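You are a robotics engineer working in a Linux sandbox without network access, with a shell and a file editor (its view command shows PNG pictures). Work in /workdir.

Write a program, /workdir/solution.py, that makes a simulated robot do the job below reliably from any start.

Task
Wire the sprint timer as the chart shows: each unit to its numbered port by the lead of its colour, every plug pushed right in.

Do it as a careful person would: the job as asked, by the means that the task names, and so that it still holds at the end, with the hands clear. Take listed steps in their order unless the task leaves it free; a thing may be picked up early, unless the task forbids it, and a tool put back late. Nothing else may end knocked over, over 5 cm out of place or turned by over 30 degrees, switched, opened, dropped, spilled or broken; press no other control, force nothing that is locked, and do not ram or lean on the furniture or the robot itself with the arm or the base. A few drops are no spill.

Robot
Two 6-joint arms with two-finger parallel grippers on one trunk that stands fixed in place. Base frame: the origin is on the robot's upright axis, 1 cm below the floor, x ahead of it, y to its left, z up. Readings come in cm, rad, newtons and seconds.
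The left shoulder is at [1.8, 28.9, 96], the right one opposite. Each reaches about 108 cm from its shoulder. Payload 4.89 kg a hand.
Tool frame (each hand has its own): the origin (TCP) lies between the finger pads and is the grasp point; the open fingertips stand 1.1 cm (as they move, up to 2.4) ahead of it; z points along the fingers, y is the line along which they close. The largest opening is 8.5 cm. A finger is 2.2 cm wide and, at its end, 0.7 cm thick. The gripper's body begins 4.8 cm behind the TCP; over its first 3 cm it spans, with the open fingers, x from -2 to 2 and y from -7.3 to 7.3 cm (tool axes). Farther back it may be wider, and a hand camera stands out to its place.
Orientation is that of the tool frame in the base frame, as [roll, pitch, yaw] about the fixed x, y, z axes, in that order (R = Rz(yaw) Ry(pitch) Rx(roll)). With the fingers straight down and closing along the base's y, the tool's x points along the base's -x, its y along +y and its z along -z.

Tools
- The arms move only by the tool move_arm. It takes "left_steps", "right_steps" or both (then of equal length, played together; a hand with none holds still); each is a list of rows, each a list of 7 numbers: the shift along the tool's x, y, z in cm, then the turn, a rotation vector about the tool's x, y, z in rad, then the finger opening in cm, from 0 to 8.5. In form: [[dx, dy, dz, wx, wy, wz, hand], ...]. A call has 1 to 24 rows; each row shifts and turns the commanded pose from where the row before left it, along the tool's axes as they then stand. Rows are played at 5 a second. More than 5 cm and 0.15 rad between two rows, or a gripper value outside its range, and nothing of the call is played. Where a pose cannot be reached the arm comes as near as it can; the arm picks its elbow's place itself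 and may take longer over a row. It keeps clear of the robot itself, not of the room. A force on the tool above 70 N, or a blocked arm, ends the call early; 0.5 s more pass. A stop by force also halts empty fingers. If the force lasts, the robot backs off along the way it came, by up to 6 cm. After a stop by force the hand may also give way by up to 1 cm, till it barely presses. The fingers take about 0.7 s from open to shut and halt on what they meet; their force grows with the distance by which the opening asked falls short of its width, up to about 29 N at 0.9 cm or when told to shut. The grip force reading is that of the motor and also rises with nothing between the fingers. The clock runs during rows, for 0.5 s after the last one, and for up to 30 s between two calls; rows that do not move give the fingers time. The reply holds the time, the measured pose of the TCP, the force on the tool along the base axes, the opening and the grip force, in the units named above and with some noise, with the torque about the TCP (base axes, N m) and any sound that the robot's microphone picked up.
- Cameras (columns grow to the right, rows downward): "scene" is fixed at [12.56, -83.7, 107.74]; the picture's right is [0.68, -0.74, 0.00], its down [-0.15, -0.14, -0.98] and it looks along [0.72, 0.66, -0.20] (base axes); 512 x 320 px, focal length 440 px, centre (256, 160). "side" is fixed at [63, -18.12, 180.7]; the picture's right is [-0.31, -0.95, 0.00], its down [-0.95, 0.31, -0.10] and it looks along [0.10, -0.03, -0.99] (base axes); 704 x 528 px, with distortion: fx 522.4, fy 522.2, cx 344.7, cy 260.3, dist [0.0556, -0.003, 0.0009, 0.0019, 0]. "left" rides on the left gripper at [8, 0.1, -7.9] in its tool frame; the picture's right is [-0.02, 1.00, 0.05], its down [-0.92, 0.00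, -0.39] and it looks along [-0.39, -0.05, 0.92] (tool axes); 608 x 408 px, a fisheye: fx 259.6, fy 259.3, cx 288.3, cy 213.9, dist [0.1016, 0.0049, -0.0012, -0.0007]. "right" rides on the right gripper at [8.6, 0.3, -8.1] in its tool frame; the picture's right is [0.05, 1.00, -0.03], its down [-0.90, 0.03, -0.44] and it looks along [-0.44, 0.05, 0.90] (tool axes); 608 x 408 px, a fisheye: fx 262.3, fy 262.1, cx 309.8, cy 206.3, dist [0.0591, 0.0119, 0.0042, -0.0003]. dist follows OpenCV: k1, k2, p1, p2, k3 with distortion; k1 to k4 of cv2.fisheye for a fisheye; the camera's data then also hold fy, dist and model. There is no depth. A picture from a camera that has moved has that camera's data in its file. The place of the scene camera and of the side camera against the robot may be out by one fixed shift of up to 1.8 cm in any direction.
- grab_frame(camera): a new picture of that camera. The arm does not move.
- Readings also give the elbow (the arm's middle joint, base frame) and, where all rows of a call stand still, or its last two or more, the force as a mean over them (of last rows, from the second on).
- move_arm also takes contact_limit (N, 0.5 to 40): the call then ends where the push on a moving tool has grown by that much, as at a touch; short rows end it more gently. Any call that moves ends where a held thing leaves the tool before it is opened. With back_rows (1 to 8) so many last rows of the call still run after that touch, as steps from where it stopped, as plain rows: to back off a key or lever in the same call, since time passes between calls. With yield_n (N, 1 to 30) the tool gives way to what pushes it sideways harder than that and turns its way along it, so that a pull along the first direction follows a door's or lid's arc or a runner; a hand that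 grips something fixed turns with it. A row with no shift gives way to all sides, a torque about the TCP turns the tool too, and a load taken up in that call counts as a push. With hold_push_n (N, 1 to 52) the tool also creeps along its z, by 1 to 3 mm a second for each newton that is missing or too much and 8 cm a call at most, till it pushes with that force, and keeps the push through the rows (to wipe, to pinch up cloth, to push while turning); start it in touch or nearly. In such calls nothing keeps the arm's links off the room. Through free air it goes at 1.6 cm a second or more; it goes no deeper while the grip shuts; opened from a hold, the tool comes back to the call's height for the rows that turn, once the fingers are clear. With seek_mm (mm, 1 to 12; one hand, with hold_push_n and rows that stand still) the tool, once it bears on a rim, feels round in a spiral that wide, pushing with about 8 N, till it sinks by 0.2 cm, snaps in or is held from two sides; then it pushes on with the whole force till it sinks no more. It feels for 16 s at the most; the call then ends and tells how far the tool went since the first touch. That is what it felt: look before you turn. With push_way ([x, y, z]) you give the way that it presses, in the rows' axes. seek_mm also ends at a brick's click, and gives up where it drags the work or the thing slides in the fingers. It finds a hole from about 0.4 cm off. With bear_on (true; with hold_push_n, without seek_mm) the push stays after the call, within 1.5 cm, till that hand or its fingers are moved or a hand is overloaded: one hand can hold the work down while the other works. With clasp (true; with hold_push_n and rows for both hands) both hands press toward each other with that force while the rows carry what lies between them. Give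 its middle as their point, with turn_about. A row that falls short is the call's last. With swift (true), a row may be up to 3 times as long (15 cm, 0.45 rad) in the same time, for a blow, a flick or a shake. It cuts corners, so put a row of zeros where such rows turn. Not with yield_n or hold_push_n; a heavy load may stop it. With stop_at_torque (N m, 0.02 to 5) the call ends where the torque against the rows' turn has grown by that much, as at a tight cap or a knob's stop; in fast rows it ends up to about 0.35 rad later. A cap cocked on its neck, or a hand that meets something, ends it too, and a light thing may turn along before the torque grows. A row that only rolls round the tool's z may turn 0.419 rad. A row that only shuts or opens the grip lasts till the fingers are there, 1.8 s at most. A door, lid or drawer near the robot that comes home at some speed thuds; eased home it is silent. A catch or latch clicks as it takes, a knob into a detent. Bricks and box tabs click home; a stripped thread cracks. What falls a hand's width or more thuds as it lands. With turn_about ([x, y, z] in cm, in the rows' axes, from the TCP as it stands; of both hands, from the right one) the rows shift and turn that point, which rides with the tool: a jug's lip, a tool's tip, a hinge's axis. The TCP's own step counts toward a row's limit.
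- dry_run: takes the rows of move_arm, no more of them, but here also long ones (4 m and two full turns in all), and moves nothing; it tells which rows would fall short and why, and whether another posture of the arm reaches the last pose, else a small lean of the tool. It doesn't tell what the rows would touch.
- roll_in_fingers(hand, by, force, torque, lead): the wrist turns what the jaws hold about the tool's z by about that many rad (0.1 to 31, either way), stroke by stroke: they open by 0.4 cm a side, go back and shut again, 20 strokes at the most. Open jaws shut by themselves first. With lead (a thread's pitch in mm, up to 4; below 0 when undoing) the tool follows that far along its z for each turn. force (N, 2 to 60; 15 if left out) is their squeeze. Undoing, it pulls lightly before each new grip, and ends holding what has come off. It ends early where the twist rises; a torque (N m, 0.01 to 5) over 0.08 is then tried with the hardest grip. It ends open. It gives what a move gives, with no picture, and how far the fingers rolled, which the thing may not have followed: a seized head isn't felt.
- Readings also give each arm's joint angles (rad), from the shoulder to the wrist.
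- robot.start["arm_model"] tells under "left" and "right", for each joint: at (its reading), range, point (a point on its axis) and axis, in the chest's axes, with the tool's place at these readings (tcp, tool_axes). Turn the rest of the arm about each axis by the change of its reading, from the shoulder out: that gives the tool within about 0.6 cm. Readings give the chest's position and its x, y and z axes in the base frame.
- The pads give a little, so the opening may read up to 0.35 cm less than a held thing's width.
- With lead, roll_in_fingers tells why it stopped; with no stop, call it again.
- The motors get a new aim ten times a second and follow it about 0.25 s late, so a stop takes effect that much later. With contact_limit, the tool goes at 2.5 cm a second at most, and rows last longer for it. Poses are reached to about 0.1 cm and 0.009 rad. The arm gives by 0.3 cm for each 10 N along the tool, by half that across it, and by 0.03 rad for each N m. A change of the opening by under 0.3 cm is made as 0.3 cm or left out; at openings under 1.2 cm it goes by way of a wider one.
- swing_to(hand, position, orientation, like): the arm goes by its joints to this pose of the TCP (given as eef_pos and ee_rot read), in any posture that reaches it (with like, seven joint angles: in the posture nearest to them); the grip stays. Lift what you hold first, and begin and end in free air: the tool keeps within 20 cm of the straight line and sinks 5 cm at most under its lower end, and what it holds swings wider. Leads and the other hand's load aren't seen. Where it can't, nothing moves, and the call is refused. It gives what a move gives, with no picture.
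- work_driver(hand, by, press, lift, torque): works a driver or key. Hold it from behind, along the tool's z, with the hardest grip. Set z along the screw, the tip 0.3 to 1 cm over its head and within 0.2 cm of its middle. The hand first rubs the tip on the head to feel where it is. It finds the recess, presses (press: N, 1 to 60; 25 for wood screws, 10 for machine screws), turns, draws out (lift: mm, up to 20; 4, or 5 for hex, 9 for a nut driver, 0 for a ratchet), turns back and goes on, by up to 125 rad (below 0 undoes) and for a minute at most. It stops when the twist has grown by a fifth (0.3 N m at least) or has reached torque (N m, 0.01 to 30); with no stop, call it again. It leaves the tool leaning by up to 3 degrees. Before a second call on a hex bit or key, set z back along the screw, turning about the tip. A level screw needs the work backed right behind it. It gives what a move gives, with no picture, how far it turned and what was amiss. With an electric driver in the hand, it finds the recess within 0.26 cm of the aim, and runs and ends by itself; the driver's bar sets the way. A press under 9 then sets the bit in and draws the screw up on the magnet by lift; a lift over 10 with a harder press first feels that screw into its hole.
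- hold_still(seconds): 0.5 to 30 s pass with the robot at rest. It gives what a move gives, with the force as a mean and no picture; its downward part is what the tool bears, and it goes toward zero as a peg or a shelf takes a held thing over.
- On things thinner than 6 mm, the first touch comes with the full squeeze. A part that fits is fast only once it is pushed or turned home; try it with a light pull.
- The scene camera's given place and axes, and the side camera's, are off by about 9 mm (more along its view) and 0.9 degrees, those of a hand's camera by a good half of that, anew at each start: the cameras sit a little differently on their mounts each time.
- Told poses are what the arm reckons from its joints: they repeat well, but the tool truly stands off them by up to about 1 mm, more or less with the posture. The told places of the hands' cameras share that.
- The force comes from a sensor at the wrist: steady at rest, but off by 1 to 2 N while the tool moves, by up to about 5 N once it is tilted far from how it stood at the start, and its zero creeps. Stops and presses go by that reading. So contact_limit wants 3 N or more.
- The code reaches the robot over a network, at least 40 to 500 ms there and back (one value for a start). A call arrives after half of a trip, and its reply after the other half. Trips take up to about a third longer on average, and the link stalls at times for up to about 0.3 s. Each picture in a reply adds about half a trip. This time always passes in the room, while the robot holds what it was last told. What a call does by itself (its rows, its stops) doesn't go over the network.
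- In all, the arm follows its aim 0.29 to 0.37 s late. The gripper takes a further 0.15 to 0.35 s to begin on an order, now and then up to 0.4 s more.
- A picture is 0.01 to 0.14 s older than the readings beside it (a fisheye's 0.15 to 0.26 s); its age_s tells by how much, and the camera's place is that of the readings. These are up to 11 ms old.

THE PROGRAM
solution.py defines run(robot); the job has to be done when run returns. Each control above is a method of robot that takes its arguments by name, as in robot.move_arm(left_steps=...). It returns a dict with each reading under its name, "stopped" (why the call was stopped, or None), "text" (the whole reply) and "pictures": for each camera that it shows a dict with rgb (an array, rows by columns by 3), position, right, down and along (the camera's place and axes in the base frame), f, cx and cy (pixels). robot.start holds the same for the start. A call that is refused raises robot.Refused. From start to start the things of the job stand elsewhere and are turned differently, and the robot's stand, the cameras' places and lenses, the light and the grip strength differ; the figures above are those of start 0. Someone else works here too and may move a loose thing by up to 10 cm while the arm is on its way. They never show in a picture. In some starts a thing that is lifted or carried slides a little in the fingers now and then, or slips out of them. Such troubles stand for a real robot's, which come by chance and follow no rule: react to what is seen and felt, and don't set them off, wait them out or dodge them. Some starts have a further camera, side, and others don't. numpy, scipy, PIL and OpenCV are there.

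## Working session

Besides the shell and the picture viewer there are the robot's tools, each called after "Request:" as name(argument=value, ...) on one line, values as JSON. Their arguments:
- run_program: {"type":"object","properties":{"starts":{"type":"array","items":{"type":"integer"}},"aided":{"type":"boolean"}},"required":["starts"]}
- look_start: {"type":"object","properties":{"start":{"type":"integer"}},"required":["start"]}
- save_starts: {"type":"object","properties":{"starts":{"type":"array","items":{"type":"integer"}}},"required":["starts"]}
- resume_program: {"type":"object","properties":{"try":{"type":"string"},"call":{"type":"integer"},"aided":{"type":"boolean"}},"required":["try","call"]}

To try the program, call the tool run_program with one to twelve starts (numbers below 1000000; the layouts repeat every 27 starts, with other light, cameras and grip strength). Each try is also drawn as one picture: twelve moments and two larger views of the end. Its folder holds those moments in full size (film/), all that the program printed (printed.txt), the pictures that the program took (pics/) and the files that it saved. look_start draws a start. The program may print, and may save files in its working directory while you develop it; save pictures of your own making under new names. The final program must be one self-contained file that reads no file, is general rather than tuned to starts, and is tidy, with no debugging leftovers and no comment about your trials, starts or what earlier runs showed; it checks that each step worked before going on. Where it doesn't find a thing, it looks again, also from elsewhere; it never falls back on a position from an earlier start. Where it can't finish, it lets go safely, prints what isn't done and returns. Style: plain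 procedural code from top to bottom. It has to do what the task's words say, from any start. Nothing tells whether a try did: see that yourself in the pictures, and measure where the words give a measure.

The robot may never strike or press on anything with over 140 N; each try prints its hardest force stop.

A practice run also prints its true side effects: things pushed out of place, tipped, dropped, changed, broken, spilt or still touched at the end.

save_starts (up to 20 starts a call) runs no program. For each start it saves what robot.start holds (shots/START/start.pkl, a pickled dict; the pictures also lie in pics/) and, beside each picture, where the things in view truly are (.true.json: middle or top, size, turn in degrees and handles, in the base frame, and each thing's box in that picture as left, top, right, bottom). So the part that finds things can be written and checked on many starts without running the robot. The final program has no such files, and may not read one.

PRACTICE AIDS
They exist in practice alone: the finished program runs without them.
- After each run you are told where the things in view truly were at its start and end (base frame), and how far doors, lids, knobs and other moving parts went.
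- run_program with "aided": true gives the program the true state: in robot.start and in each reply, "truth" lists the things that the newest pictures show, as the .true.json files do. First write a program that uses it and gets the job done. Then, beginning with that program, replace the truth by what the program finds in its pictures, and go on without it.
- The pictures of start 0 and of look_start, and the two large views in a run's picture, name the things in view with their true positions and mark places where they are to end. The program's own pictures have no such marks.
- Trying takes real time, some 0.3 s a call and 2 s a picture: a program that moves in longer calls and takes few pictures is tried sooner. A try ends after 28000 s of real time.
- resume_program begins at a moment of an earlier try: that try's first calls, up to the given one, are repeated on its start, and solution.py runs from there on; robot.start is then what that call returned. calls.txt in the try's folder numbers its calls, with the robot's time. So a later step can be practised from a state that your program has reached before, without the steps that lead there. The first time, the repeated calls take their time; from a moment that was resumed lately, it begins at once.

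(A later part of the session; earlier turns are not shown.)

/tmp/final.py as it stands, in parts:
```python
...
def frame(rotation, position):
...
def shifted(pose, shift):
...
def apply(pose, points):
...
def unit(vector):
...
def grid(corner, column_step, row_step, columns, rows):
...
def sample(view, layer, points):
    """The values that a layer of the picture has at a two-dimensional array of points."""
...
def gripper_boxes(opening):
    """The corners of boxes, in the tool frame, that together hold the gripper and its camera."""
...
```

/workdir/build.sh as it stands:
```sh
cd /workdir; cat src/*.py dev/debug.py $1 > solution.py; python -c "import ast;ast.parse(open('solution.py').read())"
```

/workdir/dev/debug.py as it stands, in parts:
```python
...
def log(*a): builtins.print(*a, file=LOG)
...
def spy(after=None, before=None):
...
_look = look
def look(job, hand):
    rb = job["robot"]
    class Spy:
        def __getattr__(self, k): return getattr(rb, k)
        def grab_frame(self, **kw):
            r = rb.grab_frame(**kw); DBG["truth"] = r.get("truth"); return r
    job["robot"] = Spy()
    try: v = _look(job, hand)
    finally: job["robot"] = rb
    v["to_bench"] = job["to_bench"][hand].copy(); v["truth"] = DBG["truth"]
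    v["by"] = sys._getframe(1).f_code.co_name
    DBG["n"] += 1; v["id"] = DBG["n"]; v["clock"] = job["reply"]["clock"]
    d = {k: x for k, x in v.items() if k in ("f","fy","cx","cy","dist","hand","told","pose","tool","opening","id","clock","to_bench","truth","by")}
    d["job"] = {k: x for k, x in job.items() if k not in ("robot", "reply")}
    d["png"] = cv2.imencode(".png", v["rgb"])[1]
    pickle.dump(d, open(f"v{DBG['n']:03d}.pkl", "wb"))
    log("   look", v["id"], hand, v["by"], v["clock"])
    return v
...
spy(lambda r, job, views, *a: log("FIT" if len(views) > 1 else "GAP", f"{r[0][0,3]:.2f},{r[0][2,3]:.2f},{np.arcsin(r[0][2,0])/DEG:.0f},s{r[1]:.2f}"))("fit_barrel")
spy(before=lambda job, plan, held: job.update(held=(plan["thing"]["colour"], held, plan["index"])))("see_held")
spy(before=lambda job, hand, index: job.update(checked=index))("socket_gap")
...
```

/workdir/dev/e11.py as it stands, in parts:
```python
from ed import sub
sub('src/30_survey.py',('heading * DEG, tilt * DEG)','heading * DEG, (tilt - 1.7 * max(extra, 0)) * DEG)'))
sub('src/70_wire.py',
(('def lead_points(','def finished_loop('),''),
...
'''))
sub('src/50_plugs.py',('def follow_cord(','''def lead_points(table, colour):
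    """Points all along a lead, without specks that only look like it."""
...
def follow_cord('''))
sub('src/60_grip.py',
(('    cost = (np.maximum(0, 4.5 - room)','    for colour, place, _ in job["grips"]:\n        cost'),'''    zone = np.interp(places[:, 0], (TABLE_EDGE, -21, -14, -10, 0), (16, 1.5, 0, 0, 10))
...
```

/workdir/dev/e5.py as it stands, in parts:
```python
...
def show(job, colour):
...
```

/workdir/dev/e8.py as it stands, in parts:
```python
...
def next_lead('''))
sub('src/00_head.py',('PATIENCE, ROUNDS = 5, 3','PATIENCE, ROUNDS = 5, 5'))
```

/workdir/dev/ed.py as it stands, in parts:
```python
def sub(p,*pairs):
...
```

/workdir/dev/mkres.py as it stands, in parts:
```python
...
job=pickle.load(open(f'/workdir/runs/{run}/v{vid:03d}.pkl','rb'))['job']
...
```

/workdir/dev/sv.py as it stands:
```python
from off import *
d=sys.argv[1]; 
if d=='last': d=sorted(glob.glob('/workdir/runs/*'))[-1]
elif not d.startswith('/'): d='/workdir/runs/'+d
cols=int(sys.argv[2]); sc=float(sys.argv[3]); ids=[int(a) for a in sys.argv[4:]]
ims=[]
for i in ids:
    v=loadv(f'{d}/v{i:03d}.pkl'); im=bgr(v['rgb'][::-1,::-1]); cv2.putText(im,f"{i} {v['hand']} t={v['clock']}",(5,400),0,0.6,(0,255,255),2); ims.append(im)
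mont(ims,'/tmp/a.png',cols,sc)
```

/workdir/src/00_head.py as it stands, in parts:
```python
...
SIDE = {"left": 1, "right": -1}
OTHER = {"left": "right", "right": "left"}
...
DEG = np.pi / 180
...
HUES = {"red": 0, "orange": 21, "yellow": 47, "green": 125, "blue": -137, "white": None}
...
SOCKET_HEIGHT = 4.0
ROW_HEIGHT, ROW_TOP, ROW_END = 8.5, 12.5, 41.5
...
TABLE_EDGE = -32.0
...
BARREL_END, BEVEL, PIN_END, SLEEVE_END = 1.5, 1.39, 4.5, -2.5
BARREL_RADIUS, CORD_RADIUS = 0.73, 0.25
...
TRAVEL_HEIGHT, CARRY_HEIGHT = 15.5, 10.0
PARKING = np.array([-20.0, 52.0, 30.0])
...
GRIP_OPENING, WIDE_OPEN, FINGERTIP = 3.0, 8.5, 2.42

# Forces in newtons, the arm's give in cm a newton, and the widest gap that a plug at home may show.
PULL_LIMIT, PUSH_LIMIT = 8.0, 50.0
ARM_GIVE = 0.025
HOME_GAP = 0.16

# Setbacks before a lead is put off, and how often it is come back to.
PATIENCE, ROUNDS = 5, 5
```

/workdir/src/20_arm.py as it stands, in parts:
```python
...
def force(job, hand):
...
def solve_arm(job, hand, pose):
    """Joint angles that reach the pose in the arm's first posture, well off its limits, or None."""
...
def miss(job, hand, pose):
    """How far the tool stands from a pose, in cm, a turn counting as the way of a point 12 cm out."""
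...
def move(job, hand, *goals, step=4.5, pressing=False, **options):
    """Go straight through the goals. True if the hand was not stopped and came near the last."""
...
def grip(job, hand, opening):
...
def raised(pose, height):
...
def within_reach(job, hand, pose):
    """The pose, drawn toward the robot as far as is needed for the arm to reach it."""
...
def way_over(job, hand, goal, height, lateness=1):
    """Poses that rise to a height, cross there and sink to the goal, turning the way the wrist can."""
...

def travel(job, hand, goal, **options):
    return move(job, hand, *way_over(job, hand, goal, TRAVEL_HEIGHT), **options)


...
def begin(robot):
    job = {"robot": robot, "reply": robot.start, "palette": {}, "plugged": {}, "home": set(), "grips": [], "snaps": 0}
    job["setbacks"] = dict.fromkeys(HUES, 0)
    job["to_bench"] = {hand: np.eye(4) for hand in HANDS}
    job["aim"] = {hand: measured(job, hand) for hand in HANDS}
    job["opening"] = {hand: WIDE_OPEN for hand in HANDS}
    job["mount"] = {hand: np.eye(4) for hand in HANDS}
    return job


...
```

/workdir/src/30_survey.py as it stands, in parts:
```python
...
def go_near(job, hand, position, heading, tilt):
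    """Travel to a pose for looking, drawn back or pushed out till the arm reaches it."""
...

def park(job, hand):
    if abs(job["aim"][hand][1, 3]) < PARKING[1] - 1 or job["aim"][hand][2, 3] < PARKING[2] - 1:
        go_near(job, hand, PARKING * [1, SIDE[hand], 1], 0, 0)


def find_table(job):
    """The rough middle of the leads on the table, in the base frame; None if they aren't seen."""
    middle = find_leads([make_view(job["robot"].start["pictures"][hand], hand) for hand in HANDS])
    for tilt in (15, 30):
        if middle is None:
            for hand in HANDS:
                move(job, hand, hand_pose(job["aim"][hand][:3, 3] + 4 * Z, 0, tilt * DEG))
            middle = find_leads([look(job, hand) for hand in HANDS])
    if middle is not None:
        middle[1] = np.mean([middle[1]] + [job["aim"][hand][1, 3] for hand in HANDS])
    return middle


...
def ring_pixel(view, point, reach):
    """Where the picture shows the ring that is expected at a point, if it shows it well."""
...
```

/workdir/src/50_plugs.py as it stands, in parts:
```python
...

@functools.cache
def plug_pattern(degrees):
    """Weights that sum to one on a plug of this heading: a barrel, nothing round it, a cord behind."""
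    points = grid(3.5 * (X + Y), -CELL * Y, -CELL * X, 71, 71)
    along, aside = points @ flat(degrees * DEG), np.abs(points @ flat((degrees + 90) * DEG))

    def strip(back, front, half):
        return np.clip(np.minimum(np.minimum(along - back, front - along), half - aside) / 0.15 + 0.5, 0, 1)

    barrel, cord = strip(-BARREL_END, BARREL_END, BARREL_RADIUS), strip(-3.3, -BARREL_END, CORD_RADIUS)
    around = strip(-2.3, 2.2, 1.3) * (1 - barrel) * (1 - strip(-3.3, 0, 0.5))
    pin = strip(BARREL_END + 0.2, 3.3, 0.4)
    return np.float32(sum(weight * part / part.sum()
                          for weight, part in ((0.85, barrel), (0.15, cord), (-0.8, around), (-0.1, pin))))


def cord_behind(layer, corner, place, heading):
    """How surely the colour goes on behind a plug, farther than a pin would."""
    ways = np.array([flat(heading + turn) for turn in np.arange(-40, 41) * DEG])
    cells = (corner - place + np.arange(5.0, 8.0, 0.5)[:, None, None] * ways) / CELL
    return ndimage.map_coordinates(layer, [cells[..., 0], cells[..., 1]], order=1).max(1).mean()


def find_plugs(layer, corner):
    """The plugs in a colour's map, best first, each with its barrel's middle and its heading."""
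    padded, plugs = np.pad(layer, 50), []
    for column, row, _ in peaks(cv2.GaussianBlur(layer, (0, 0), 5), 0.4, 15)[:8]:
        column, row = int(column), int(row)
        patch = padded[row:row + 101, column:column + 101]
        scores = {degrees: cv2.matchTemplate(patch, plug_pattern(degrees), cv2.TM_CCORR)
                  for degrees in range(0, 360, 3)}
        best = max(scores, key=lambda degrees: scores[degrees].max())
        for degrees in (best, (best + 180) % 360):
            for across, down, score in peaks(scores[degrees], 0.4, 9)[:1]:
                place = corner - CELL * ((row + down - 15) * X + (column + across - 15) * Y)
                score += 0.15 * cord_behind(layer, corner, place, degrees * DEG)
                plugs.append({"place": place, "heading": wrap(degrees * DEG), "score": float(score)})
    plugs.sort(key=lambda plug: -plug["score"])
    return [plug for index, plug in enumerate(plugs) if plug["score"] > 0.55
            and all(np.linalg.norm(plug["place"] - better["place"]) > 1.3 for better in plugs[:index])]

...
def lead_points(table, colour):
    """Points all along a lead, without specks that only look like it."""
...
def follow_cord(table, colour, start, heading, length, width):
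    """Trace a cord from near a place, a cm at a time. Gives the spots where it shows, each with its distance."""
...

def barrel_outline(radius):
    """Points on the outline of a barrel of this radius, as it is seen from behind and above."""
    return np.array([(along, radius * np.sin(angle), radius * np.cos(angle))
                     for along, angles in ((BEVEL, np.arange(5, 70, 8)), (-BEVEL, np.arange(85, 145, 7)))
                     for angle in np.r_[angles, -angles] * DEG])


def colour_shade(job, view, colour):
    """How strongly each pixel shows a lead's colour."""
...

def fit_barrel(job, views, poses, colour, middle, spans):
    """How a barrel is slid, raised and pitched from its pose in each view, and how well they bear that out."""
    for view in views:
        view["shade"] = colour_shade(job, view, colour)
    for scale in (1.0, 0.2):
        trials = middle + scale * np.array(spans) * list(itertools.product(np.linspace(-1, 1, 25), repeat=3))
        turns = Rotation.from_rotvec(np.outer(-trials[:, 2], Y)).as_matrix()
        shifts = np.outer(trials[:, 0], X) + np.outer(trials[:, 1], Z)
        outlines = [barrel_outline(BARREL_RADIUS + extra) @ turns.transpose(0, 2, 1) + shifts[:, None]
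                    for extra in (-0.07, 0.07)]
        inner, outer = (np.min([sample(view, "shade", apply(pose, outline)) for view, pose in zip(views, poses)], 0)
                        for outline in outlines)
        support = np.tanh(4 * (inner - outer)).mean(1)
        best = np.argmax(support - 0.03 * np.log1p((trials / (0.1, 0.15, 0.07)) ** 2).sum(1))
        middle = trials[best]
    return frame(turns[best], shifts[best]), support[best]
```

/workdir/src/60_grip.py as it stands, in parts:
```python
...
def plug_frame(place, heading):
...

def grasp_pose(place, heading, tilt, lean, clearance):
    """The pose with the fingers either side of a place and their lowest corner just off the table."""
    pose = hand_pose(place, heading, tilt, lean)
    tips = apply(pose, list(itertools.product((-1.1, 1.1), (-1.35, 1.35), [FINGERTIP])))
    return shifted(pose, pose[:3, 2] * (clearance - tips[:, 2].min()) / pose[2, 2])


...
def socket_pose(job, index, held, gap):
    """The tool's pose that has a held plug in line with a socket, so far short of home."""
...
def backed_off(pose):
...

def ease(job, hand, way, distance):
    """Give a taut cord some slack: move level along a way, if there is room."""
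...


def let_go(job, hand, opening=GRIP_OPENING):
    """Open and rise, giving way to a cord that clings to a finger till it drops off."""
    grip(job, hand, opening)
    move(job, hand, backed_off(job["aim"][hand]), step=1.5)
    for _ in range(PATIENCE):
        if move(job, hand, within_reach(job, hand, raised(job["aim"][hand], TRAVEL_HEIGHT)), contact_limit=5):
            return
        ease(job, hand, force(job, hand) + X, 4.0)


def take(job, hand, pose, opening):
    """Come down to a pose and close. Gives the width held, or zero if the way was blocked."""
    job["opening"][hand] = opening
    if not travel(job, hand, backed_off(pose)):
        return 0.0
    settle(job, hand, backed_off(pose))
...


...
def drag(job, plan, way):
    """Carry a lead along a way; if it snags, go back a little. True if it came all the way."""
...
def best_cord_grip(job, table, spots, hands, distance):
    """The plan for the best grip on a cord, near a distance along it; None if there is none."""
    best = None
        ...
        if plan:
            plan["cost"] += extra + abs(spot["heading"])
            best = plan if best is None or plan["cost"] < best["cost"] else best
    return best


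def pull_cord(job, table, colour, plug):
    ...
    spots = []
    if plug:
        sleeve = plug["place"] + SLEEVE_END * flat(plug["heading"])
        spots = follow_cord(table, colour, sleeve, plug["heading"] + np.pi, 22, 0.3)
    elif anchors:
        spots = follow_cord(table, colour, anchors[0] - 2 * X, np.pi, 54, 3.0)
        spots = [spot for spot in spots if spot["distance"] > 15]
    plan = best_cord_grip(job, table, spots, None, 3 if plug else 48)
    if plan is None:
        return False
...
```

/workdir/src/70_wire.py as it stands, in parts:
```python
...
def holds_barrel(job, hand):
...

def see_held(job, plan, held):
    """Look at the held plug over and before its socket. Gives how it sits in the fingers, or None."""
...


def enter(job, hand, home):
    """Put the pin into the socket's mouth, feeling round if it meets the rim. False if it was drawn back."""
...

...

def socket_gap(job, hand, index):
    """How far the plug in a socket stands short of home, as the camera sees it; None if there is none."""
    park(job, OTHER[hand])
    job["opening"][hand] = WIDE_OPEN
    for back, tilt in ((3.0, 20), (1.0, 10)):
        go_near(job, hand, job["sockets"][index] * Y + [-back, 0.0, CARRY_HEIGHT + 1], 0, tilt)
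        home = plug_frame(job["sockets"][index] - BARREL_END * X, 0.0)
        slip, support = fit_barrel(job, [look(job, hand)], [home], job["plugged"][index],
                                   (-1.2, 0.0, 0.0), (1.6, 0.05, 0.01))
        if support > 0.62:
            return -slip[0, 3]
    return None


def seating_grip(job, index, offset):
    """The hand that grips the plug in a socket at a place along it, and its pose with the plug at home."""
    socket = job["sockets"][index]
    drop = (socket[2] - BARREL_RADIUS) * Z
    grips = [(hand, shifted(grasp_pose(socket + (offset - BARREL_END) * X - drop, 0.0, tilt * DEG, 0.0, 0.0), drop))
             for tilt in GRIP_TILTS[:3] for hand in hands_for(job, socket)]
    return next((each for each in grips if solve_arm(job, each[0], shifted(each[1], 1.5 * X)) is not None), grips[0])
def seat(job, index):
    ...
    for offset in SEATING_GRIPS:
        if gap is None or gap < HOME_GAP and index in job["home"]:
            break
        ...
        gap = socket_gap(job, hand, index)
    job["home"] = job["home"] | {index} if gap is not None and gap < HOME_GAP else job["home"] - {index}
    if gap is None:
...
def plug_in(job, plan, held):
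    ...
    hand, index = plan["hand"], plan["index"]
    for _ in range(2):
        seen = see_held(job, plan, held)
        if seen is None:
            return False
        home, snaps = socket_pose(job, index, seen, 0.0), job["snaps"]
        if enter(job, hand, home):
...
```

```bash
cd /workdir/dev && cat > tmp_ed.py <<'EOF'
from ed import sub
sub('src/00_head.py',
('''# Forces in newtons, the arm's give in cm a newton, and the widest gap that a plug at home may show.
''','''# Forces in newtons, the arm's give in cm a newton, and the gaps at which a plug is pushed again and isn't home.
'''),
('HOME_GAP = 0.16\n','DOUBTFUL_GAP, OPEN_GAP = 0.07, 0.16\n'))
sub('src/20_arm.py',
(('def travel(job','def look(job'),'''@functools.cache
def gripper_points(opening):
    parts = np.array(list(itertools.product(np.linspace(0, 1, 5), repeat=3)))
    return np.concatenate([box[0] + parts * (box[7] - box[0]) for box in gripper_boxes(opening)])


def collides(job, pose, opening):
    """Whether the gripper would meet the timer, the units or the plugs that are in them."""
    x, y, z = apply(pose, gripper_points(opening)).T
    hits = (np.abs(y) < ROW_END + 0.5) & ((x > -0.1) & (z < ROW_HEIGHT + 0.4) | (x > 1.5) & (z < ROW_TOP))
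    for index in job["plugged"]:
        hits |= (x > -4.2) & (np.abs(y - job["sockets"][index, 1]) < 1.0) & (z < SOCKET_HEIGHT + 1.0)
    return hits.any()


def ease(job, hand, way, distance):
    """Give a taut cord some slack: move level along a way, if there is room."""
    pose = shifted(job["aim"][hand], distance * unit(way * [1, 1, 0]))
    if not collides(job, pose, GRIP_OPENING):
        move(job, hand, pose, contact_limit=2 * PULL_LIMIT)


def give_way(job, hand):
    """Slacken a cord that has caught on a finger: follow its pull, or else move toward the sockets."""
    ease(job, hand, force(job, hand) - np.sign(job["aim"][hand][0, 3] + 4) * X, 4.0)


def travel(job, hand, goal):
    """Go to a pose by way of free air. A hand that may have a cord on it goes by feel."""
    if hand not in job["near_cords"]:
        return move(job, hand, *way_over(job, hand, goal, TRAVEL_HEIGHT))
    for attempt in range(PATIENCE):
        move(job, hand, *way_over(job, hand, goal, TRAVEL_HEIGHT + 3 * attempt)[:-1], contact_limit=PULL_LIMIT)
        if not job["reply"]["stopped"]:
            return miss(job, hand, goal) < 0.3 or move(job, hand, goal, contact_limit=PULL_LIMIT)
        give_way(job, hand)
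    return False


'''),
('''    job["setbacks"] = dict.fromkeys(HUES, 0)
''','''    job["setbacks"], job["near_cords"] = dict.fromkeys(HUES, 0), set()
'''))
sub('src/30_survey.py',
(('def park(job','def find_table'),'''def park(job, hand):
    """Take a hand out of the other's way and out of the leads' reach."""
    if abs(job["aim"][hand][1, 3]) < PARKING[1] - 1 or job["aim"][hand][2, 3] < PARKING[2] - 1:
        job["opening"][hand] = WIDE_OPEN
        if go_near(job, hand, PARKING * [1, SIDE[hand], 1], 0, 0):
            job["near_cords"].discard(hand)


'''))
sub('src/50_plugs.py',
('''def barrel_outline(radius):''','''def outer_cord(table, colour):
    """The spots where a cord shows, traced every way from its place farthest from the row."""
    points = lead_points(table, colour)
    points = points[((cdist(points, points) < 6).sum(1) > 30) & (points[:, 0] > TABLE_EDGE + 4)]
    return [spot for start in points[np.argsort(points[:, 0])[:1]] for heading in (-90, 0, 90)
            for spot in follow_cord(table, colour, start, heading * DEG, 20, 0.5) if spot["distance"] > 0]


def barrel_outline(radius):'''),
('''def fit_barrel(job''','''def cord_on_pin(job, views, held):
    """Whether every view shows a band of some lead's colour across the held plug's pin."""
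    points = grid(np.array([BARREL_END + 0.6, -0.5, 0.5]), 0.1 * Y, 0.1 * X, 11, 21)
    bands = [[np.percentile(sample(dict(view, shade=colour_shade(job, view, colour)), "shade",
                                   apply(view["tool"] @ held, points)), 20, axis=1).max()
              for view in views] for colour in HUES]
    return np.min(bands, axis=1).max() > 0.4


def fit_barrel(job'''))
sub('src/60_grip.py',
(('@functools.cache\ndef gripper_points','def grasp_pose'),''),
(('def ease(job','def take(job'),'''def let_go(job, hand, opening=GRIP_OPENING):
    """Open and rise, giving way to a cord that clings to a finger till it drops off."""
    grip(job, hand, opening)
    move(job, hand, backed_off(job["aim"][hand]), contact_limit=2 * PULL_LIMIT)
    for _ in range(PATIENCE):
        if move(job, hand, within_reach(job, hand, raised(job["aim"][hand], TRAVEL_HEIGHT)), contact_limit=5):
            return
        give_way(job, hand)


'''),
('''    job["opening"][hand] = opening
    if not travel(job, hand, backed_off(pose)):''','''    job["opening"][hand] = opening
    job["near_cords"].add(hand)
    if not travel(job, hand, backed_off(pose)):'''),
('''            plan["cost"] += extra + abs(spot["heading"])
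''','''            plan["cost"] += extra + abs(spot["heading"]) + (plan["angles"][2] / 5) ** 2
'''),
('''plug["heading"] + np.pi, 22, 0.3)''','''plug["heading"] + np.pi, 34, 0.3)'''),
('''    plan = best_cord_grip(job, table, spots, None, 3 if plug else 48)
''','''    plan = (best_cord_grip(job, table, spots, None, 3 if plug else 48)
            or best_cord_grip(job, table, outer_cord(table, colour), None, 0))
'''),
('''        if plug:
            end = start + 9 * unit(spot["place"] - plug["place"])
            end[0] = np.clip(end[0], TABLE_EDGE + 6, -14 - spot["distance"] / 2)
''','''        if plug or not anchors:
            away = spot["place"] - (plug["place"] if plug else lead_points(table, colour).mean(0))
            end = np.minimum(start + 9 * unit(away), [-14 - np.linalg.norm(away) / 2, ROW_END, np.inf])
            end = np.maximum(end, [TABLE_EDGE + 6, -ROW_END, 0.0])
'''))
sub('src/70_wire.py',
(('def see_held(job','def enter(job'),'''def bring_to_socket(job, plan, held):
    """Carry the held plug over its socket, then before it. Gives the views from there, or None if it snags or drops."""
    hand, views = plan["hand"], []
    pose = socket_pose(job, plan["index"], held, 5.5)
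    for way in (way_over(job, hand, raised(pose, CARRY_HEIGHT + 2), CARRY_HEIGHT, lateness=2), [pose]):
        if not (drag(job, plan, way) and holds_barrel(job, hand)):
            return None
        views.append(look(job, hand))
    return views


def see_held(job, plan, views, held):
    """How the plug truly sits in the fingers; None if it can't be seen or plugged in so."""
    hand, colour = plan["hand"], plan["thing"]["colour"]
    for middle, spans, least in (((0.0, 0.3, 0.0), (1.2, 1.0, 0.4), 0.72), ((0.0, 0.0, 0.0), (1.2, 0.0, 0.0), 0.35)):
        slip, support = fit_barrel(job, views, [view["tool"] @ held for view in views], colour, middle, spans)
        if support > least:
            pose = socket_pose(job, plan["index"], held @ slip, 1.2)
            return None if collides(job, pose, 2 * BARREL_RADIUS) or solve_arm(job, hand, pose) is None else held @ slip
    return None


def tip_off(job, plan):
    """Point the held plug's pin down and draw it back, so that a cord slides off it."""
    hand = plan["hand"]
    pose = job["aim"][hand]
    tipped = frame(Rotation.from_rotvec(50 * DEG * Y).as_matrix() @ pose[:3, :3], pose[:3, 3])
    drag(job, plan, [within_reach(job, hand, shifted(tipped, shift)) for shift in (Z - 4 * X, 5 * Z - 10 * X)])


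'''),
(('def socket_gap(job','def seating_grip'),'''def socket_gap(job, hand, index):
    """How far the plug in a socket stands short of home, as the camera sees it; None if there is none."""
    park(job, OTHER[hand])
    job["opening"][hand] = WIDE_OPEN
    socket, best, gap = job["sockets"][index], 0.35, 0.0 if index in job["home"] else None
    for back, tilt in ((3.0, 20), (1.0, 10)):
        go_near(job, hand, socket * Y + [-back, 0.0, CARRY_HEIGHT + 1], 0, tilt)
        view = look(job, hand)
        slip, support = fit_barrel(job, [view], [plug_frame(socket - BARREL_END * X, 0.0)], job["plugged"][index],
                                   (-1.2, 0.0, 0.0), (1.6, 0.05, 0.01))
        if support > best:
            best, gap = support, -slip[0, 3]
        if support > 0.62:
            break
        if ring_pixel(view, socket, 0.3) is not None:
            return None
    return gap


'''),
('if gap is None or gap < HOME_GAP and index','if gap is None or gap < DOUBTFUL_GAP and index'),
('gap is not None and gap < HOME_GAP else','gap is not None and gap < OPEN_GAP else'),
('''    for _ in range(2):
        seen = see_held(job, plan, held)
        if seen is None:
            return False
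''','''    for last in (False, False, True):
        views = bring_to_socket(job, plan, held)
        seen = see_held(job, plan, views, held) if views else None
        if seen is None:
            return False
        if not last and cord_on_pin(job, views, seen):
            tip_off(job, plan)
            continue
'''))
sub('dev/debug.py',('''("see_held")''','''("bring_to_socket")
spy(lambda r, *a: r and log("ONPIN"))("cord_on_pin")'''))
EOF
python tmp_ed.py && cd .. && awk 'length>120{print FILENAME":"FNR": "length}' src/*.py; python dev/mkres.py 017_start103 35 'job["opening"]["right"] = 0.0
job["near_cords"].add("right")
held = np.linalg.solve(job["aim"]["right"], frame(np.eye(3), job["sockets"][7] - 7 * X))
plan = {"hand": "right", "index": 7, "thing": {"colour": "green"}, "pose": job["aim"]["right"]}
log("RESULT", plug_in(job, plan, held))
seat(job, 7)'
```

```text
(no output)
```

Request:
resume_program(try="016_start103", call=159)

```text
start 103: the program ran to its end; ended at 369 s after 30 calls; force stops 0; side effects: none; picture: runs/026_start103/film.png
truly, at the start (base frame, cm): green lead middle [57.0, -32.4, 74.0]; green plug middle [56.1, -15.8, 74.3], turned -17.0 degrees; green plug middle [59.6, -14.6, 74.3], turned 0.0 degrees; red lead middle [70.3, 18.3, 73.9]; red plug middle [67.5, 1.1, 74.3], turned 178.0 degrees; red plug middle [71.5, 0.9, 74.3], turned 178.0 degrees; yellow lead middle [64.8, 27.4, 73.9]; yellow plug middle [59.5, 10.9, 74.3], turned 169.0 degrees; yellow plug middle [63.4, 10.1, 74.3], turned 169.0 degrees; white lead middle [74.7, -32.9, 73.9]; white plug middle [76.3, -15.5, 74.3], turned -12.0 degrees; white plug middle [80.3, -16.4, 74.3], turned -12.0 degrees; blue lead middle [83.1, 24.6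, 73.9]; blue plug middle [78.4, 7.8, 74.3], turned 171.0 degrees; blue plug middle [82.4, 7.1, 74.3], turned 171.0 degrees; orange lead middle [61.9, -31.3, 73.9]
truly, at the end (base frame, cm): green lead middle [72.7, 15.9, 75.5]; green plug middle [90.0, 27.9, 77.6], turned -100.0 degrees; green plug middle [84.8, -2.6, 77.6], turned -100.0 degrees; red lead middle [70.3, 18.3, 73.9]; red plug middle [67.5, 1.1, 74.3], turned 178.0 degrees; red plug middle [71.5, 0.9, 74.3], turned 178.0 degrees; yellow lead middle [64.1, 27.7, 73.9]; yellow plug middle [58.0, 11.4, 74.3], turned 176.0 degrees; yellow plug middle [63.5, 10.1, 74.3], turned 170.0 degrees; white lead middle [74.7, -32.9, 73.9]; white plug middle [76.3, -15.5, 74.3], turned -12.0 degrees; white plug middle [80.3, -16.4, 74.3], turned -12.0 degrees; blue lead middle [83.1, 24.6, 73.9]; blue plug middle [78.4, 7.8, 74.3], turned 171.0 degrees; blue plug middle [82.4, 7.1, 74.3], turned 171.0 degrees; orange lead middle [71.1, -20.7, 76.0]
```

```bash
cd /workdir && sed 's/, /,/g' $(ls -d runs/* | tail -1)/log.txt | cut -c1-130 | grep -v "push_home\|settle"; cd dev; python sv.py last 4 0.75 1 2 3 4
```

```text
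   mv r ok drag 8.0 miss=0.06 t=318.5 p=[-7.76,6.82,11.96] a=[-0.1,12.2,0.0] F=[0.2,-0.7,-0.9] w=1.36 g=32.2  
   look 1 right bring_to_socket 319.6
   mv r ok drag 8.0 miss=0.04 t=322.9 p=[-7.71,6.86,6.14] a=[-0.1,12.3,0.0] F=[0.3,0.1,-0.1] w=1.36 g=31.8  
   look 2 right bring_to_socket 324.0
FIT 0.08,-0.00,-3,s0.74
ONPIN
   mv r ok drag 8.0 miss=0.09 t=330.3 p=[-17.74,6.84,11.15] a=[0.0,-37.7,-0.5] F=[-0.9,-0.3,-1.7] w=1.36 g=31.8  
   mv r ok drag 8.0 miss=0.08 t=335.5 p=[-7.75,6.89,12.02] a=[-0.2,12.3,-0.4] F=[0.6,0.3,-0.4] w=1.36 g=31.3  
   look 3 right bring_to_socket 336.6
   mv r ok drag 8.0 miss=0.08 t=339.9 p=[-7.69,6.84,6.21] a=[-0.1,12.2,-0.4] F=[0.3,0.7,0.0] w=1.36 g=31.9  
   look 4 right bring_to_socket 341.0
FIT 0.06,0.18,-4,s0.81
   mv r ok enter  miss=0.07 t=343.3 p=[-6.14,6.87,5.86] a=[-0.2,16.5,-0.3] F=[0.1,0.1,-0.2] w=1.36 g=31.4  
   mv r ok enter 6 miss=0.05 t=346.6 p=[-4.59,6.82,5.91] a=[-0.2,16.4,-0.2] F=[0.0,1.1,-1.5] w=1.36 g=31.3  
   mv r ok grip  miss=0.26 t=357.4 p=[-2.0,6.83,5.98] a=[-0.1,15.6,-0.3] F=[0.3,0.4,0.1] w=2.96 g=0.0  
   mv r ok let_go 16.0 miss=0.09 t=359.3 p=[-2.68,6.86,8.79] a=[-0.1,16.3,-0.4] F=[0.7,0.4,-0.3] w=2.96 g=0.1  
   mv r ok let_go 5 miss=0.08 t=362.7 p=[-2.65,6.86,15.56] a=[-0.1,16.3,-0.3] F=[0.5,0.2,0.1] w=2.96 g=0.2  
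RESULT True
   mv r ok travel 8.0 miss=0.12 t=364.7 p=[-3.02,6.89,15.61] a=[-0.1,20.1,-0.3] F=[0.7,0.5,0.0] w=8.48 g=0.0  
   mv r ok travel 8.0 miss=0.10 t=367.2 p=[-3.03,6.91,11.08] a=[-0.1,20.1,-0.3] F=[0.8,0.3,0.1] w=8.48 g=0.1  
   look 5 right socket_gap 368.3
GAP 0.00,-0.02,-1,s0.78
```

View /tmp/a.png

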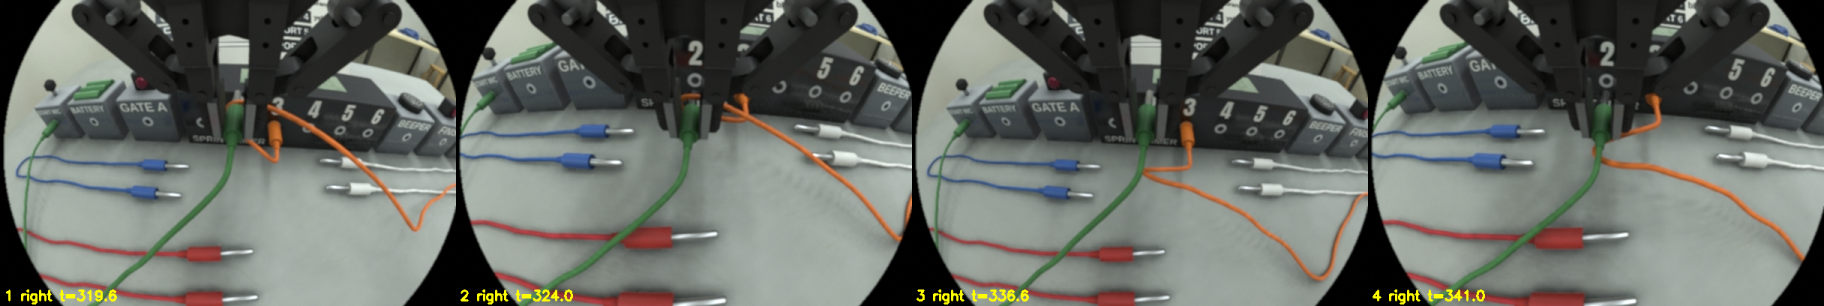

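```bash
cd /workdir && ls && wc -l src/*.py && cat build.sh && cat dev/mkres.py && cat src/70_wire.py
```

```text
build.sh
dev
old
pics
runs
shots
solution.py
src
start0
   66 src/00_head.py
  118 src/10_camera.py
  208 src/20_arm.py
  197 src/30_survey.py
  103 src/40_chart.py
  222 src/50_plugs.py
  267 src/60_grip.py
  290 src/70_wire.py
 1471 total
cd /workdir; cat src/*.py dev/debug.py $1 > solution.py; python -c "import ast;ast.parse(open('solution.py').read())"
# mkres.py run view 'python statements' : debug build that picks up a saved job state
import sys,pickle,base64,subprocess
run,vid,body=sys.argv[1],int(sys.argv[2]),sys.argv[3]
job=pickle.load(open(f'/workdir/runs/{run}/v{vid:03d}.pkl','rb'))['job']
st=pickle.load(open(f'/workdir/shots/{run.split("start")[1]}/start.pkl','rb'))
blob=base64.b64encode(pickle.dumps((job,{k:st[k] for k in ('arm_model','chest position')}))).decode()
subprocess.run('sh build.sh',shell=True,cwd='/workdir')
open('/workdir/solution.py','a').write(f'''
def run(robot):
    saved, extra = pickle.loads(__import__("base64").b64decode("{blob}"))
    for k, v in extra.items(): robot.start.setdefault(k, v)
    job = begin(robot); job.update(saved); wiring = job["wiring"]
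    rest(job)
    job["aim"] = {{hand: measured(job, hand) for hand in HANDS}}
    job["opening"] = {{hand: WIDE_OPEN for hand in HANDS}}
'''+''.join('    '+l+'\n' for l in body.split('\n')))


# ---------------------------------------------------------------- plugging in

def holds_barrel(job, hand):
    return 1.2 < reading(job, hand, "grip_width") < 1.6


def bring_to_socket(job, plan, held):
    """Carry the held plug over its socket, then before it. Gives the views from there, or None if it snags or drops."""
    hand, views = plan["hand"], []
    pose = socket_pose(job, plan["index"], held, 5.5)
    for way in (way_over(job, hand, raised(pose, CARRY_HEIGHT + 2), CARRY_HEIGHT, lateness=2), [pose]):
        if not (drag(job, plan, way) and holds_barrel(job, hand)):
            return None
        views.append(look(job, hand))
    return views


def see_held(job, plan, views, held):
    """How the plug truly sits in the fingers; None if it can't be seen or plugged in so."""
    hand, colour = plan["hand"], plan["thing"]["colour"]
    for middle, spans, least in (((0.0, 0.3, 0.0), (1.2, 1.0, 0.4), 0.72), ((0.0, 0.0, 0.0), (1.2, 0.0, 0.0), 0.35)):
        slip, support = fit_barrel(job, views, [view["tool"] @ held for view in views], colour, middle, spans)
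        if support > least:
            pose = socket_pose(job, plan["index"], held @ slip, 1.2)
            return None if collides(job, pose, 2 * BARREL_RADIUS) or solve_arm(job, hand, pose) is None else held @ slip
    return None


def tip_off(job, plan):
    """Point the held plug's pin down and draw it back, so that a cord slides off it."""
    hand = plan["hand"]
    pose = job["aim"][hand]
    tipped = frame(Rotation.from_rotvec(50 * DEG * Y).as_matrix() @ pose[:3, :3], pose[:3, 3])
    drag(job, plan, [within_reach(job, hand, shifted(tipped, shift)) for shift in (Z - 4 * X, 5 * Z - 10 * X)])


def enter(job, hand, home):
    """Put the pin into the socket's mouth, feeling round if it meets the rim. False if it was drawn back."""
    move(job, hand, shifted(home, -3.7 * X), step=0.5)
    settle(job, hand, shifted(home, -3.7 * X))
    if not move(job, hand, shifted(home, -2.2 * X), step=0.12, contact_limit=6):
        touch = measured(job, hand)
        move(job, hand, *[job["aim"][hand]] * 3, hold_push_n=20, seek_mm=7, push_way=touch[0, :3].tolist())
        if holds_barrel(job, hand) and measured(job, hand)[0, 3] < min(touch[0, 3] + 0.6, home[0, 3] - 2.0):
            move(job, hand, shifted(job["aim"][hand], -2 * X), step=0.5)
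            return False
    return True


def push_home(job, hand, depth):
    """Push the tool on to a depth, and past it while the arm gives, till the plug snaps in."""
    start, snaps, push = job["aim"][hand], job["snaps"], 0.0
    for beyond in np.arange(-0.3, 2.5, 0.3):
        if not move(job, hand, shifted(start, max(0.0, depth + beyond - start[0, 3]) * X), step=0.25, pressing=True):
            return
        push = max(0.0, -force(job, hand)[0])
        if job["snaps"] > snaps or push > PUSH_LIMIT or measured(job, hand)[0, 3] > depth + 0.35:
            break
    move(job, hand, shifted(job["aim"][hand], -ARM_GIVE * push * X), pressing=True)


def socket_gap(job, hand, index):
    """How far the plug in a socket stands short of home, as the camera sees it; None if there is none."""
    park(job, OTHER[hand])
    job["opening"][hand] = WIDE_OPEN
    socket, best, gap = job["sockets"][index], 0.35, 0.0 if index in job["home"] else None
    for back, tilt in ((3.0, 20), (1.0, 10)):
        go_near(job, hand, socket * Y + [-back, 0.0, CARRY_HEIGHT + 1], 0, tilt)
        view = look(job, hand)
        slip, support = fit_barrel(job, [view], [plug_frame(socket - BARREL_END * X, 0.0)], job["plugged"][index],
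                                   (-1.2, 0.0, 0.0), (1.6, 0.05, 0.01))
        if support > best:
            best, gap = support, -slip[0, 3]
        if support > 0.62:
            break
        if ring_pixel(view, socket, 0.3) is not None:
            return None
    return gap


def seating_grip(job, index, offset):
    """The hand that grips the plug in a socket at a place along it, and its pose with the plug at home."""
    socket = job["sockets"][index]
    drop = (socket[2] - BARREL_RADIUS) * Z
    grips = [(hand, shifted(grasp_pose(socket + (offset - BARREL_END) * X - drop, 0.0, tilt * DEG, 0.0, 0.0), drop))
             for tilt in GRIP_TILTS[:3] for hand in hands_for(job, socket)]
    return next((each for each in grips if solve_arm(job, each[0], shifted(each[1], 1.5 * X)) is not None), grips[0])


def seat(job, index):
    """Look at the plug in a socket; if it isn't home, grip it anew and push it in."""
    gap = socket_gap(job, seating_grip(job, index, 0.0)[0], index)
    for offset in SEATING_GRIPS:
        if gap is None or gap < DOUBTFUL_GAP and index in job["home"]:
            break
        (hand, home), snaps = seating_grip(job, index, offset), job["snaps"]
        if take(job, hand, shifted(home, -max(gap, 0.0) * X), GRIP_OPENING) > 0.2:
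            push_home(job, hand, home[0, 3] + 0.3)
        let_go(job, hand)
        job["home"] = job["home"] | {index} if job["snaps"] > snaps else job["home"] - {index}
        gap = socket_gap(job, hand, index)
    job["home"] = job["home"] | {index} if gap is not None and gap < OPEN_GAP else job["home"] - {index}
    if gap is None:
        del job["plugged"][index]


def plug_in(job, plan, held):
    """Carry the held plug to its socket, push it in and let go. False if it didn't get in."""
    hand, index = plan["hand"], plan["index"]
    for last in (False, False, True):
        views = bring_to_socket(job, plan, held)
        seen = see_held(job, plan, views, held) if views else None
        if seen is None:
            return False
        if not last and cord_on_pin(job, views, seen):
            tip_off(job, plan)
            continue
        home, snaps = socket_pose(job, index, seen, 0.0), job["snaps"]
        if enter(job, hand, home):
            if job["snaps"] == snaps and holds_barrel(job, hand):
                push_home(job, hand, home[0, 3])
            let_go(job, hand)
            job["plugged"][index] = plan["thing"]["colour"]
            if job["snaps"] > snaps:
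                job["home"].add(index)
            else:
                seat(job, index)
            return True
    return False


def wire_one(job, table, plan):
    """Look at a plug from close by, then plug it in or lay it where it can be gripped better."""
    hand, plug, early = plan["hand"], plan["thing"], plan.get("early", False)
    near = close_look(job, hand, plug)
    seen = [each for each in (near["plugs"] if near else []) if each["colour"] == plug["colour"]
            and each["score"] > 0.65 and np.linalg.norm(each["place"] - plug["place"]) < 3.5]
    seen.sort(key=lambda each: np.linalg.norm(each["place"] - plug["place"]) - 5 * each["score"])
    plan = plan_grip(job, near, seen[0], [hand], plan["index"]) if seen else None
    if plan is None:
        job["grips"] += [(plug["colour"], plug["place"], offset) for offset in BARREL_GRIPS]
        return
    job["grips"].append((plug["colour"], plug["place"], plan["offset"]))
    if take(job, hand, plan["pose"], plan["opening"]) < 0.2:
        let_go(job, hand, plan["opening"])
        return
    held = held_plug(measured(job, hand), plan["thing"]["place"])
    draw_out(job, plan)
    if not early and plan["firm"] and holds_barrel(job, hand) and plug_in(job, plan, held):
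        return
    if reading(job, hand, "grip_width") > 0.2:
        lay_down(job, table, dict(plan, early=early), held)
    else:
        let_go(job, hand)


# ---------------------------------------------------------------- the order of the work

def free_plugs(job, table, colour):
    count = 2 - list(job["plugged"].values()).count(colour)
    return [plug for plug in table["plugs"] if plug["colour"] == colour][:count]


def hangs_over(job, table, colour):
    """Whether a loose lead has a plug hanging off the table, so that it can't wait."""
    return may_fall(job, table, colour) and sum(plug["score"] > 0.7 for plug in free_plugs(job, table, colour)) < 2


def finished_loop(sockets):
    """Points along which a lead will about lie on the table once it joins these two sockets."""
    ends = sockets * Y - 4 * X
    tip = ends.mean(0) - X * np.sqrt(max(1.0, CORD_LENGTH ** 2 - np.ptp(ends[:, 1]) ** 2)) / 2
    return np.concatenate([np.linspace(end, tip, 20) for end in ends])


def next_lead(job, table, wiring, colours):
    """The lead to begin with so that the least is buried under finished leads or dragged along."""
    cords = {colour: lead_points(table, colour) for colour in colours}
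    loops = {colour: finished_loop(job["sockets"][wiring[colour]]) for colour in colours}
    plugs = {colour: [plug["place"] for plug in free_plugs(job, table, colour)] for colour in colours}
    harm = {}
    for first, later in itertools.permutations(colours, 2):
        buried = sum(np.exp(-cdist([place], loops[first]).min() ** 2 / 25) * np.interp(place[0], (-12, -3), (1, 4))
                     for place in plugs[later])
        crowded = sum((cdist([place], cords[later]) < 2).any() for place in plugs[first])
        at_edge = np.interp(cords[later][:, 0].min(initial=0.0) - TABLE_EDGE, (2, 6), (4, 0))
        harm[first, later] = buried + crowded + at_edge
        if (cdist(cords[first], cords[later]) < 0.8).any():
            harm[first, later] += np.linalg.norm(cords[first].mean(0) - loops[first].mean(0)) / 4
        if (cdist(loops[first], cords[later]) < 2).any():
            harm[first, later] += np.linalg.norm(cords[later].mean(0) - loops[later].mean(0)) / 12
    return min(itertools.permutations(colours),
               key=lambda order: sum(harm[pair] for pair in itertools.combinations(order, 2)))[0]


def shuts_in(job, index, plug):
    """Whether a plug in this socket would stand over a lying plug."""
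    x, y, _ = plug["place"] + flat(plug["heading"]) - job["sockets"][index]
    return x > -7.5 and abs(y) < 4.5


def clear_way(job, table, wiring, plan):
    """The plan to move away another lead's plug that this plan would shut in; else the plan itself."""
    for other in [name for name in wiring if name != plan["thing"]["colour"] and job["setbacks"][name] < 3]:
        for plug in sorted(free_plugs(job, table, other), key=lambda plug: -plug["place"][0]):
            if plan["firm"] and plug["score"] > 0.8 and shuts_in(job, plan["index"], plug):
                early = plan_grip(job, table, plug, hands_for(job, plug["place"]), wiring[other][1])
                if early:
                    return dict(early, early=True)
    return plan


def choose_plug(job, table, colour, pair):
    """The plan for the plug of this lead that goes next, and into which socket; None if none can be gripped."""
    free = sorted(index for index in pair if index not in job["plugged"])
    plugs = free_plugs(job, table, colour)
    plugs.sort(key=lambda plug, left=sum(flat(each["heading"] + np.pi / 2) for each in plugs): plug["place"] @ left)
    plans = []
    for (side, plug), (end, index) in itertools.product(enumerate(plugs), enumerate(free)):
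        hands = hands_for(job, (plug["place"] + job["sockets"][index]) / 2)
        plan = plan_grip(job, table, plug, hands, index) if len(earlier_grips(job, plug)) < 4 else None
        if plan and plan["cost"] < 30 + 4 * job["setbacks"][colour]:
            far_out = np.mean([each["place"][0] for each in plugs]) < 0.4 * TABLE_EDGE
            shut_in = any(shuts_in(job, index, each) for each in plugs if each is not plug)
            plan["cost"] += 3 * (side != end) + 5 * ((index == pair[0]) != far_out)
            plan["cost"] += 6 * shut_in + 8 * bool(plan["draw"])
            plan["cost"] -= 30 * min(plug["score"], 0.85) + 8 * max(0.0, plug["place"][0] + 7.5)
            plans.append(plan)
    return min(plans, key=lambda plan: plan["cost"], default=None)


def wire_leads(job, wiring):
    """Work on one lead after the other; a stubborn one is put off, and given up in the end."""
    colour = None
    while True:
        rounds = {name: job["setbacks"][name] // PATIENCE
                  for name, pair in wiring.items() if not set(pair) <= set(job["plugged"])}
        if not rounds or min(rounds.values()) >= ROUNDS:
            return
        due = [name for name in rounds if rounds[name] == min(rounds.values())]
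        table = overview(job, 0)
        due = [name for name in due if hangs_over(job, table, name)] or due
        if colour not in due:
            colour = next_lead(job, table, wiring, due)
        for variant in (1, 2):
            if not free_plugs(job, table, colour):
                table = overview(job, variant)
        count = len(job["plugged"])
        plan = choose_plug(job, table, colour, wiring[colour])
        if plan:
            plan = clear_way(job, table, wiring, plan)
            wire_one(job, table, plan)
            job["setbacks"][plan["thing"]["colour"]] += len(job["plugged"]) == count
        else:
            stuck = [plug for plug in free_plugs(job, table, colour) if plug["score"] > 0.7]
            job["setbacks"][colour] += 1 if pull_cord(job, table, colour, stuck[0] if stuck else None) else 3


def wire_timer(job):
    """Do the job. Gives what is left undone."""
    job["sockets"], views = survey(job)
    if job["sockets"] is None:
        return ["everything, as the row of sockets was not found"]
    wiring = read_chart(job, views, job["sockets"])
    if wiring is None:
        return ["everything, as the chart could not be read"]
    for _ in range(ROUNDS):
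        wire_leads(job, wiring)
        plugged = sorted(job["plugged"])
        for index in plugged:
            seat(job, index)
        if job["home"] == set(plugged):
            break
    return [f"the {colour} lead at its {end}" for colour, pair in wiring.items()
            for end, index in zip(("unit", "port"), pair) if index not in job["home"]]


def run(robot):
    job = begin(robot)
    try:
        undone = wire_timer(job)
    except robot.Refused as refusal:
        undone = [f"{2 * LEADS - len(job['home'])} plugs, as the robot refused a call: {refusal}"]
    print("Not done: " + "; ".join(undone) if undone else "All plugs are home.")
    for hand in HANDS:
        if job["opening"][hand] < GRIP_OPENING:
            set_down(job, hand, FINGERTIP + 1)
        park(job, hand)
```

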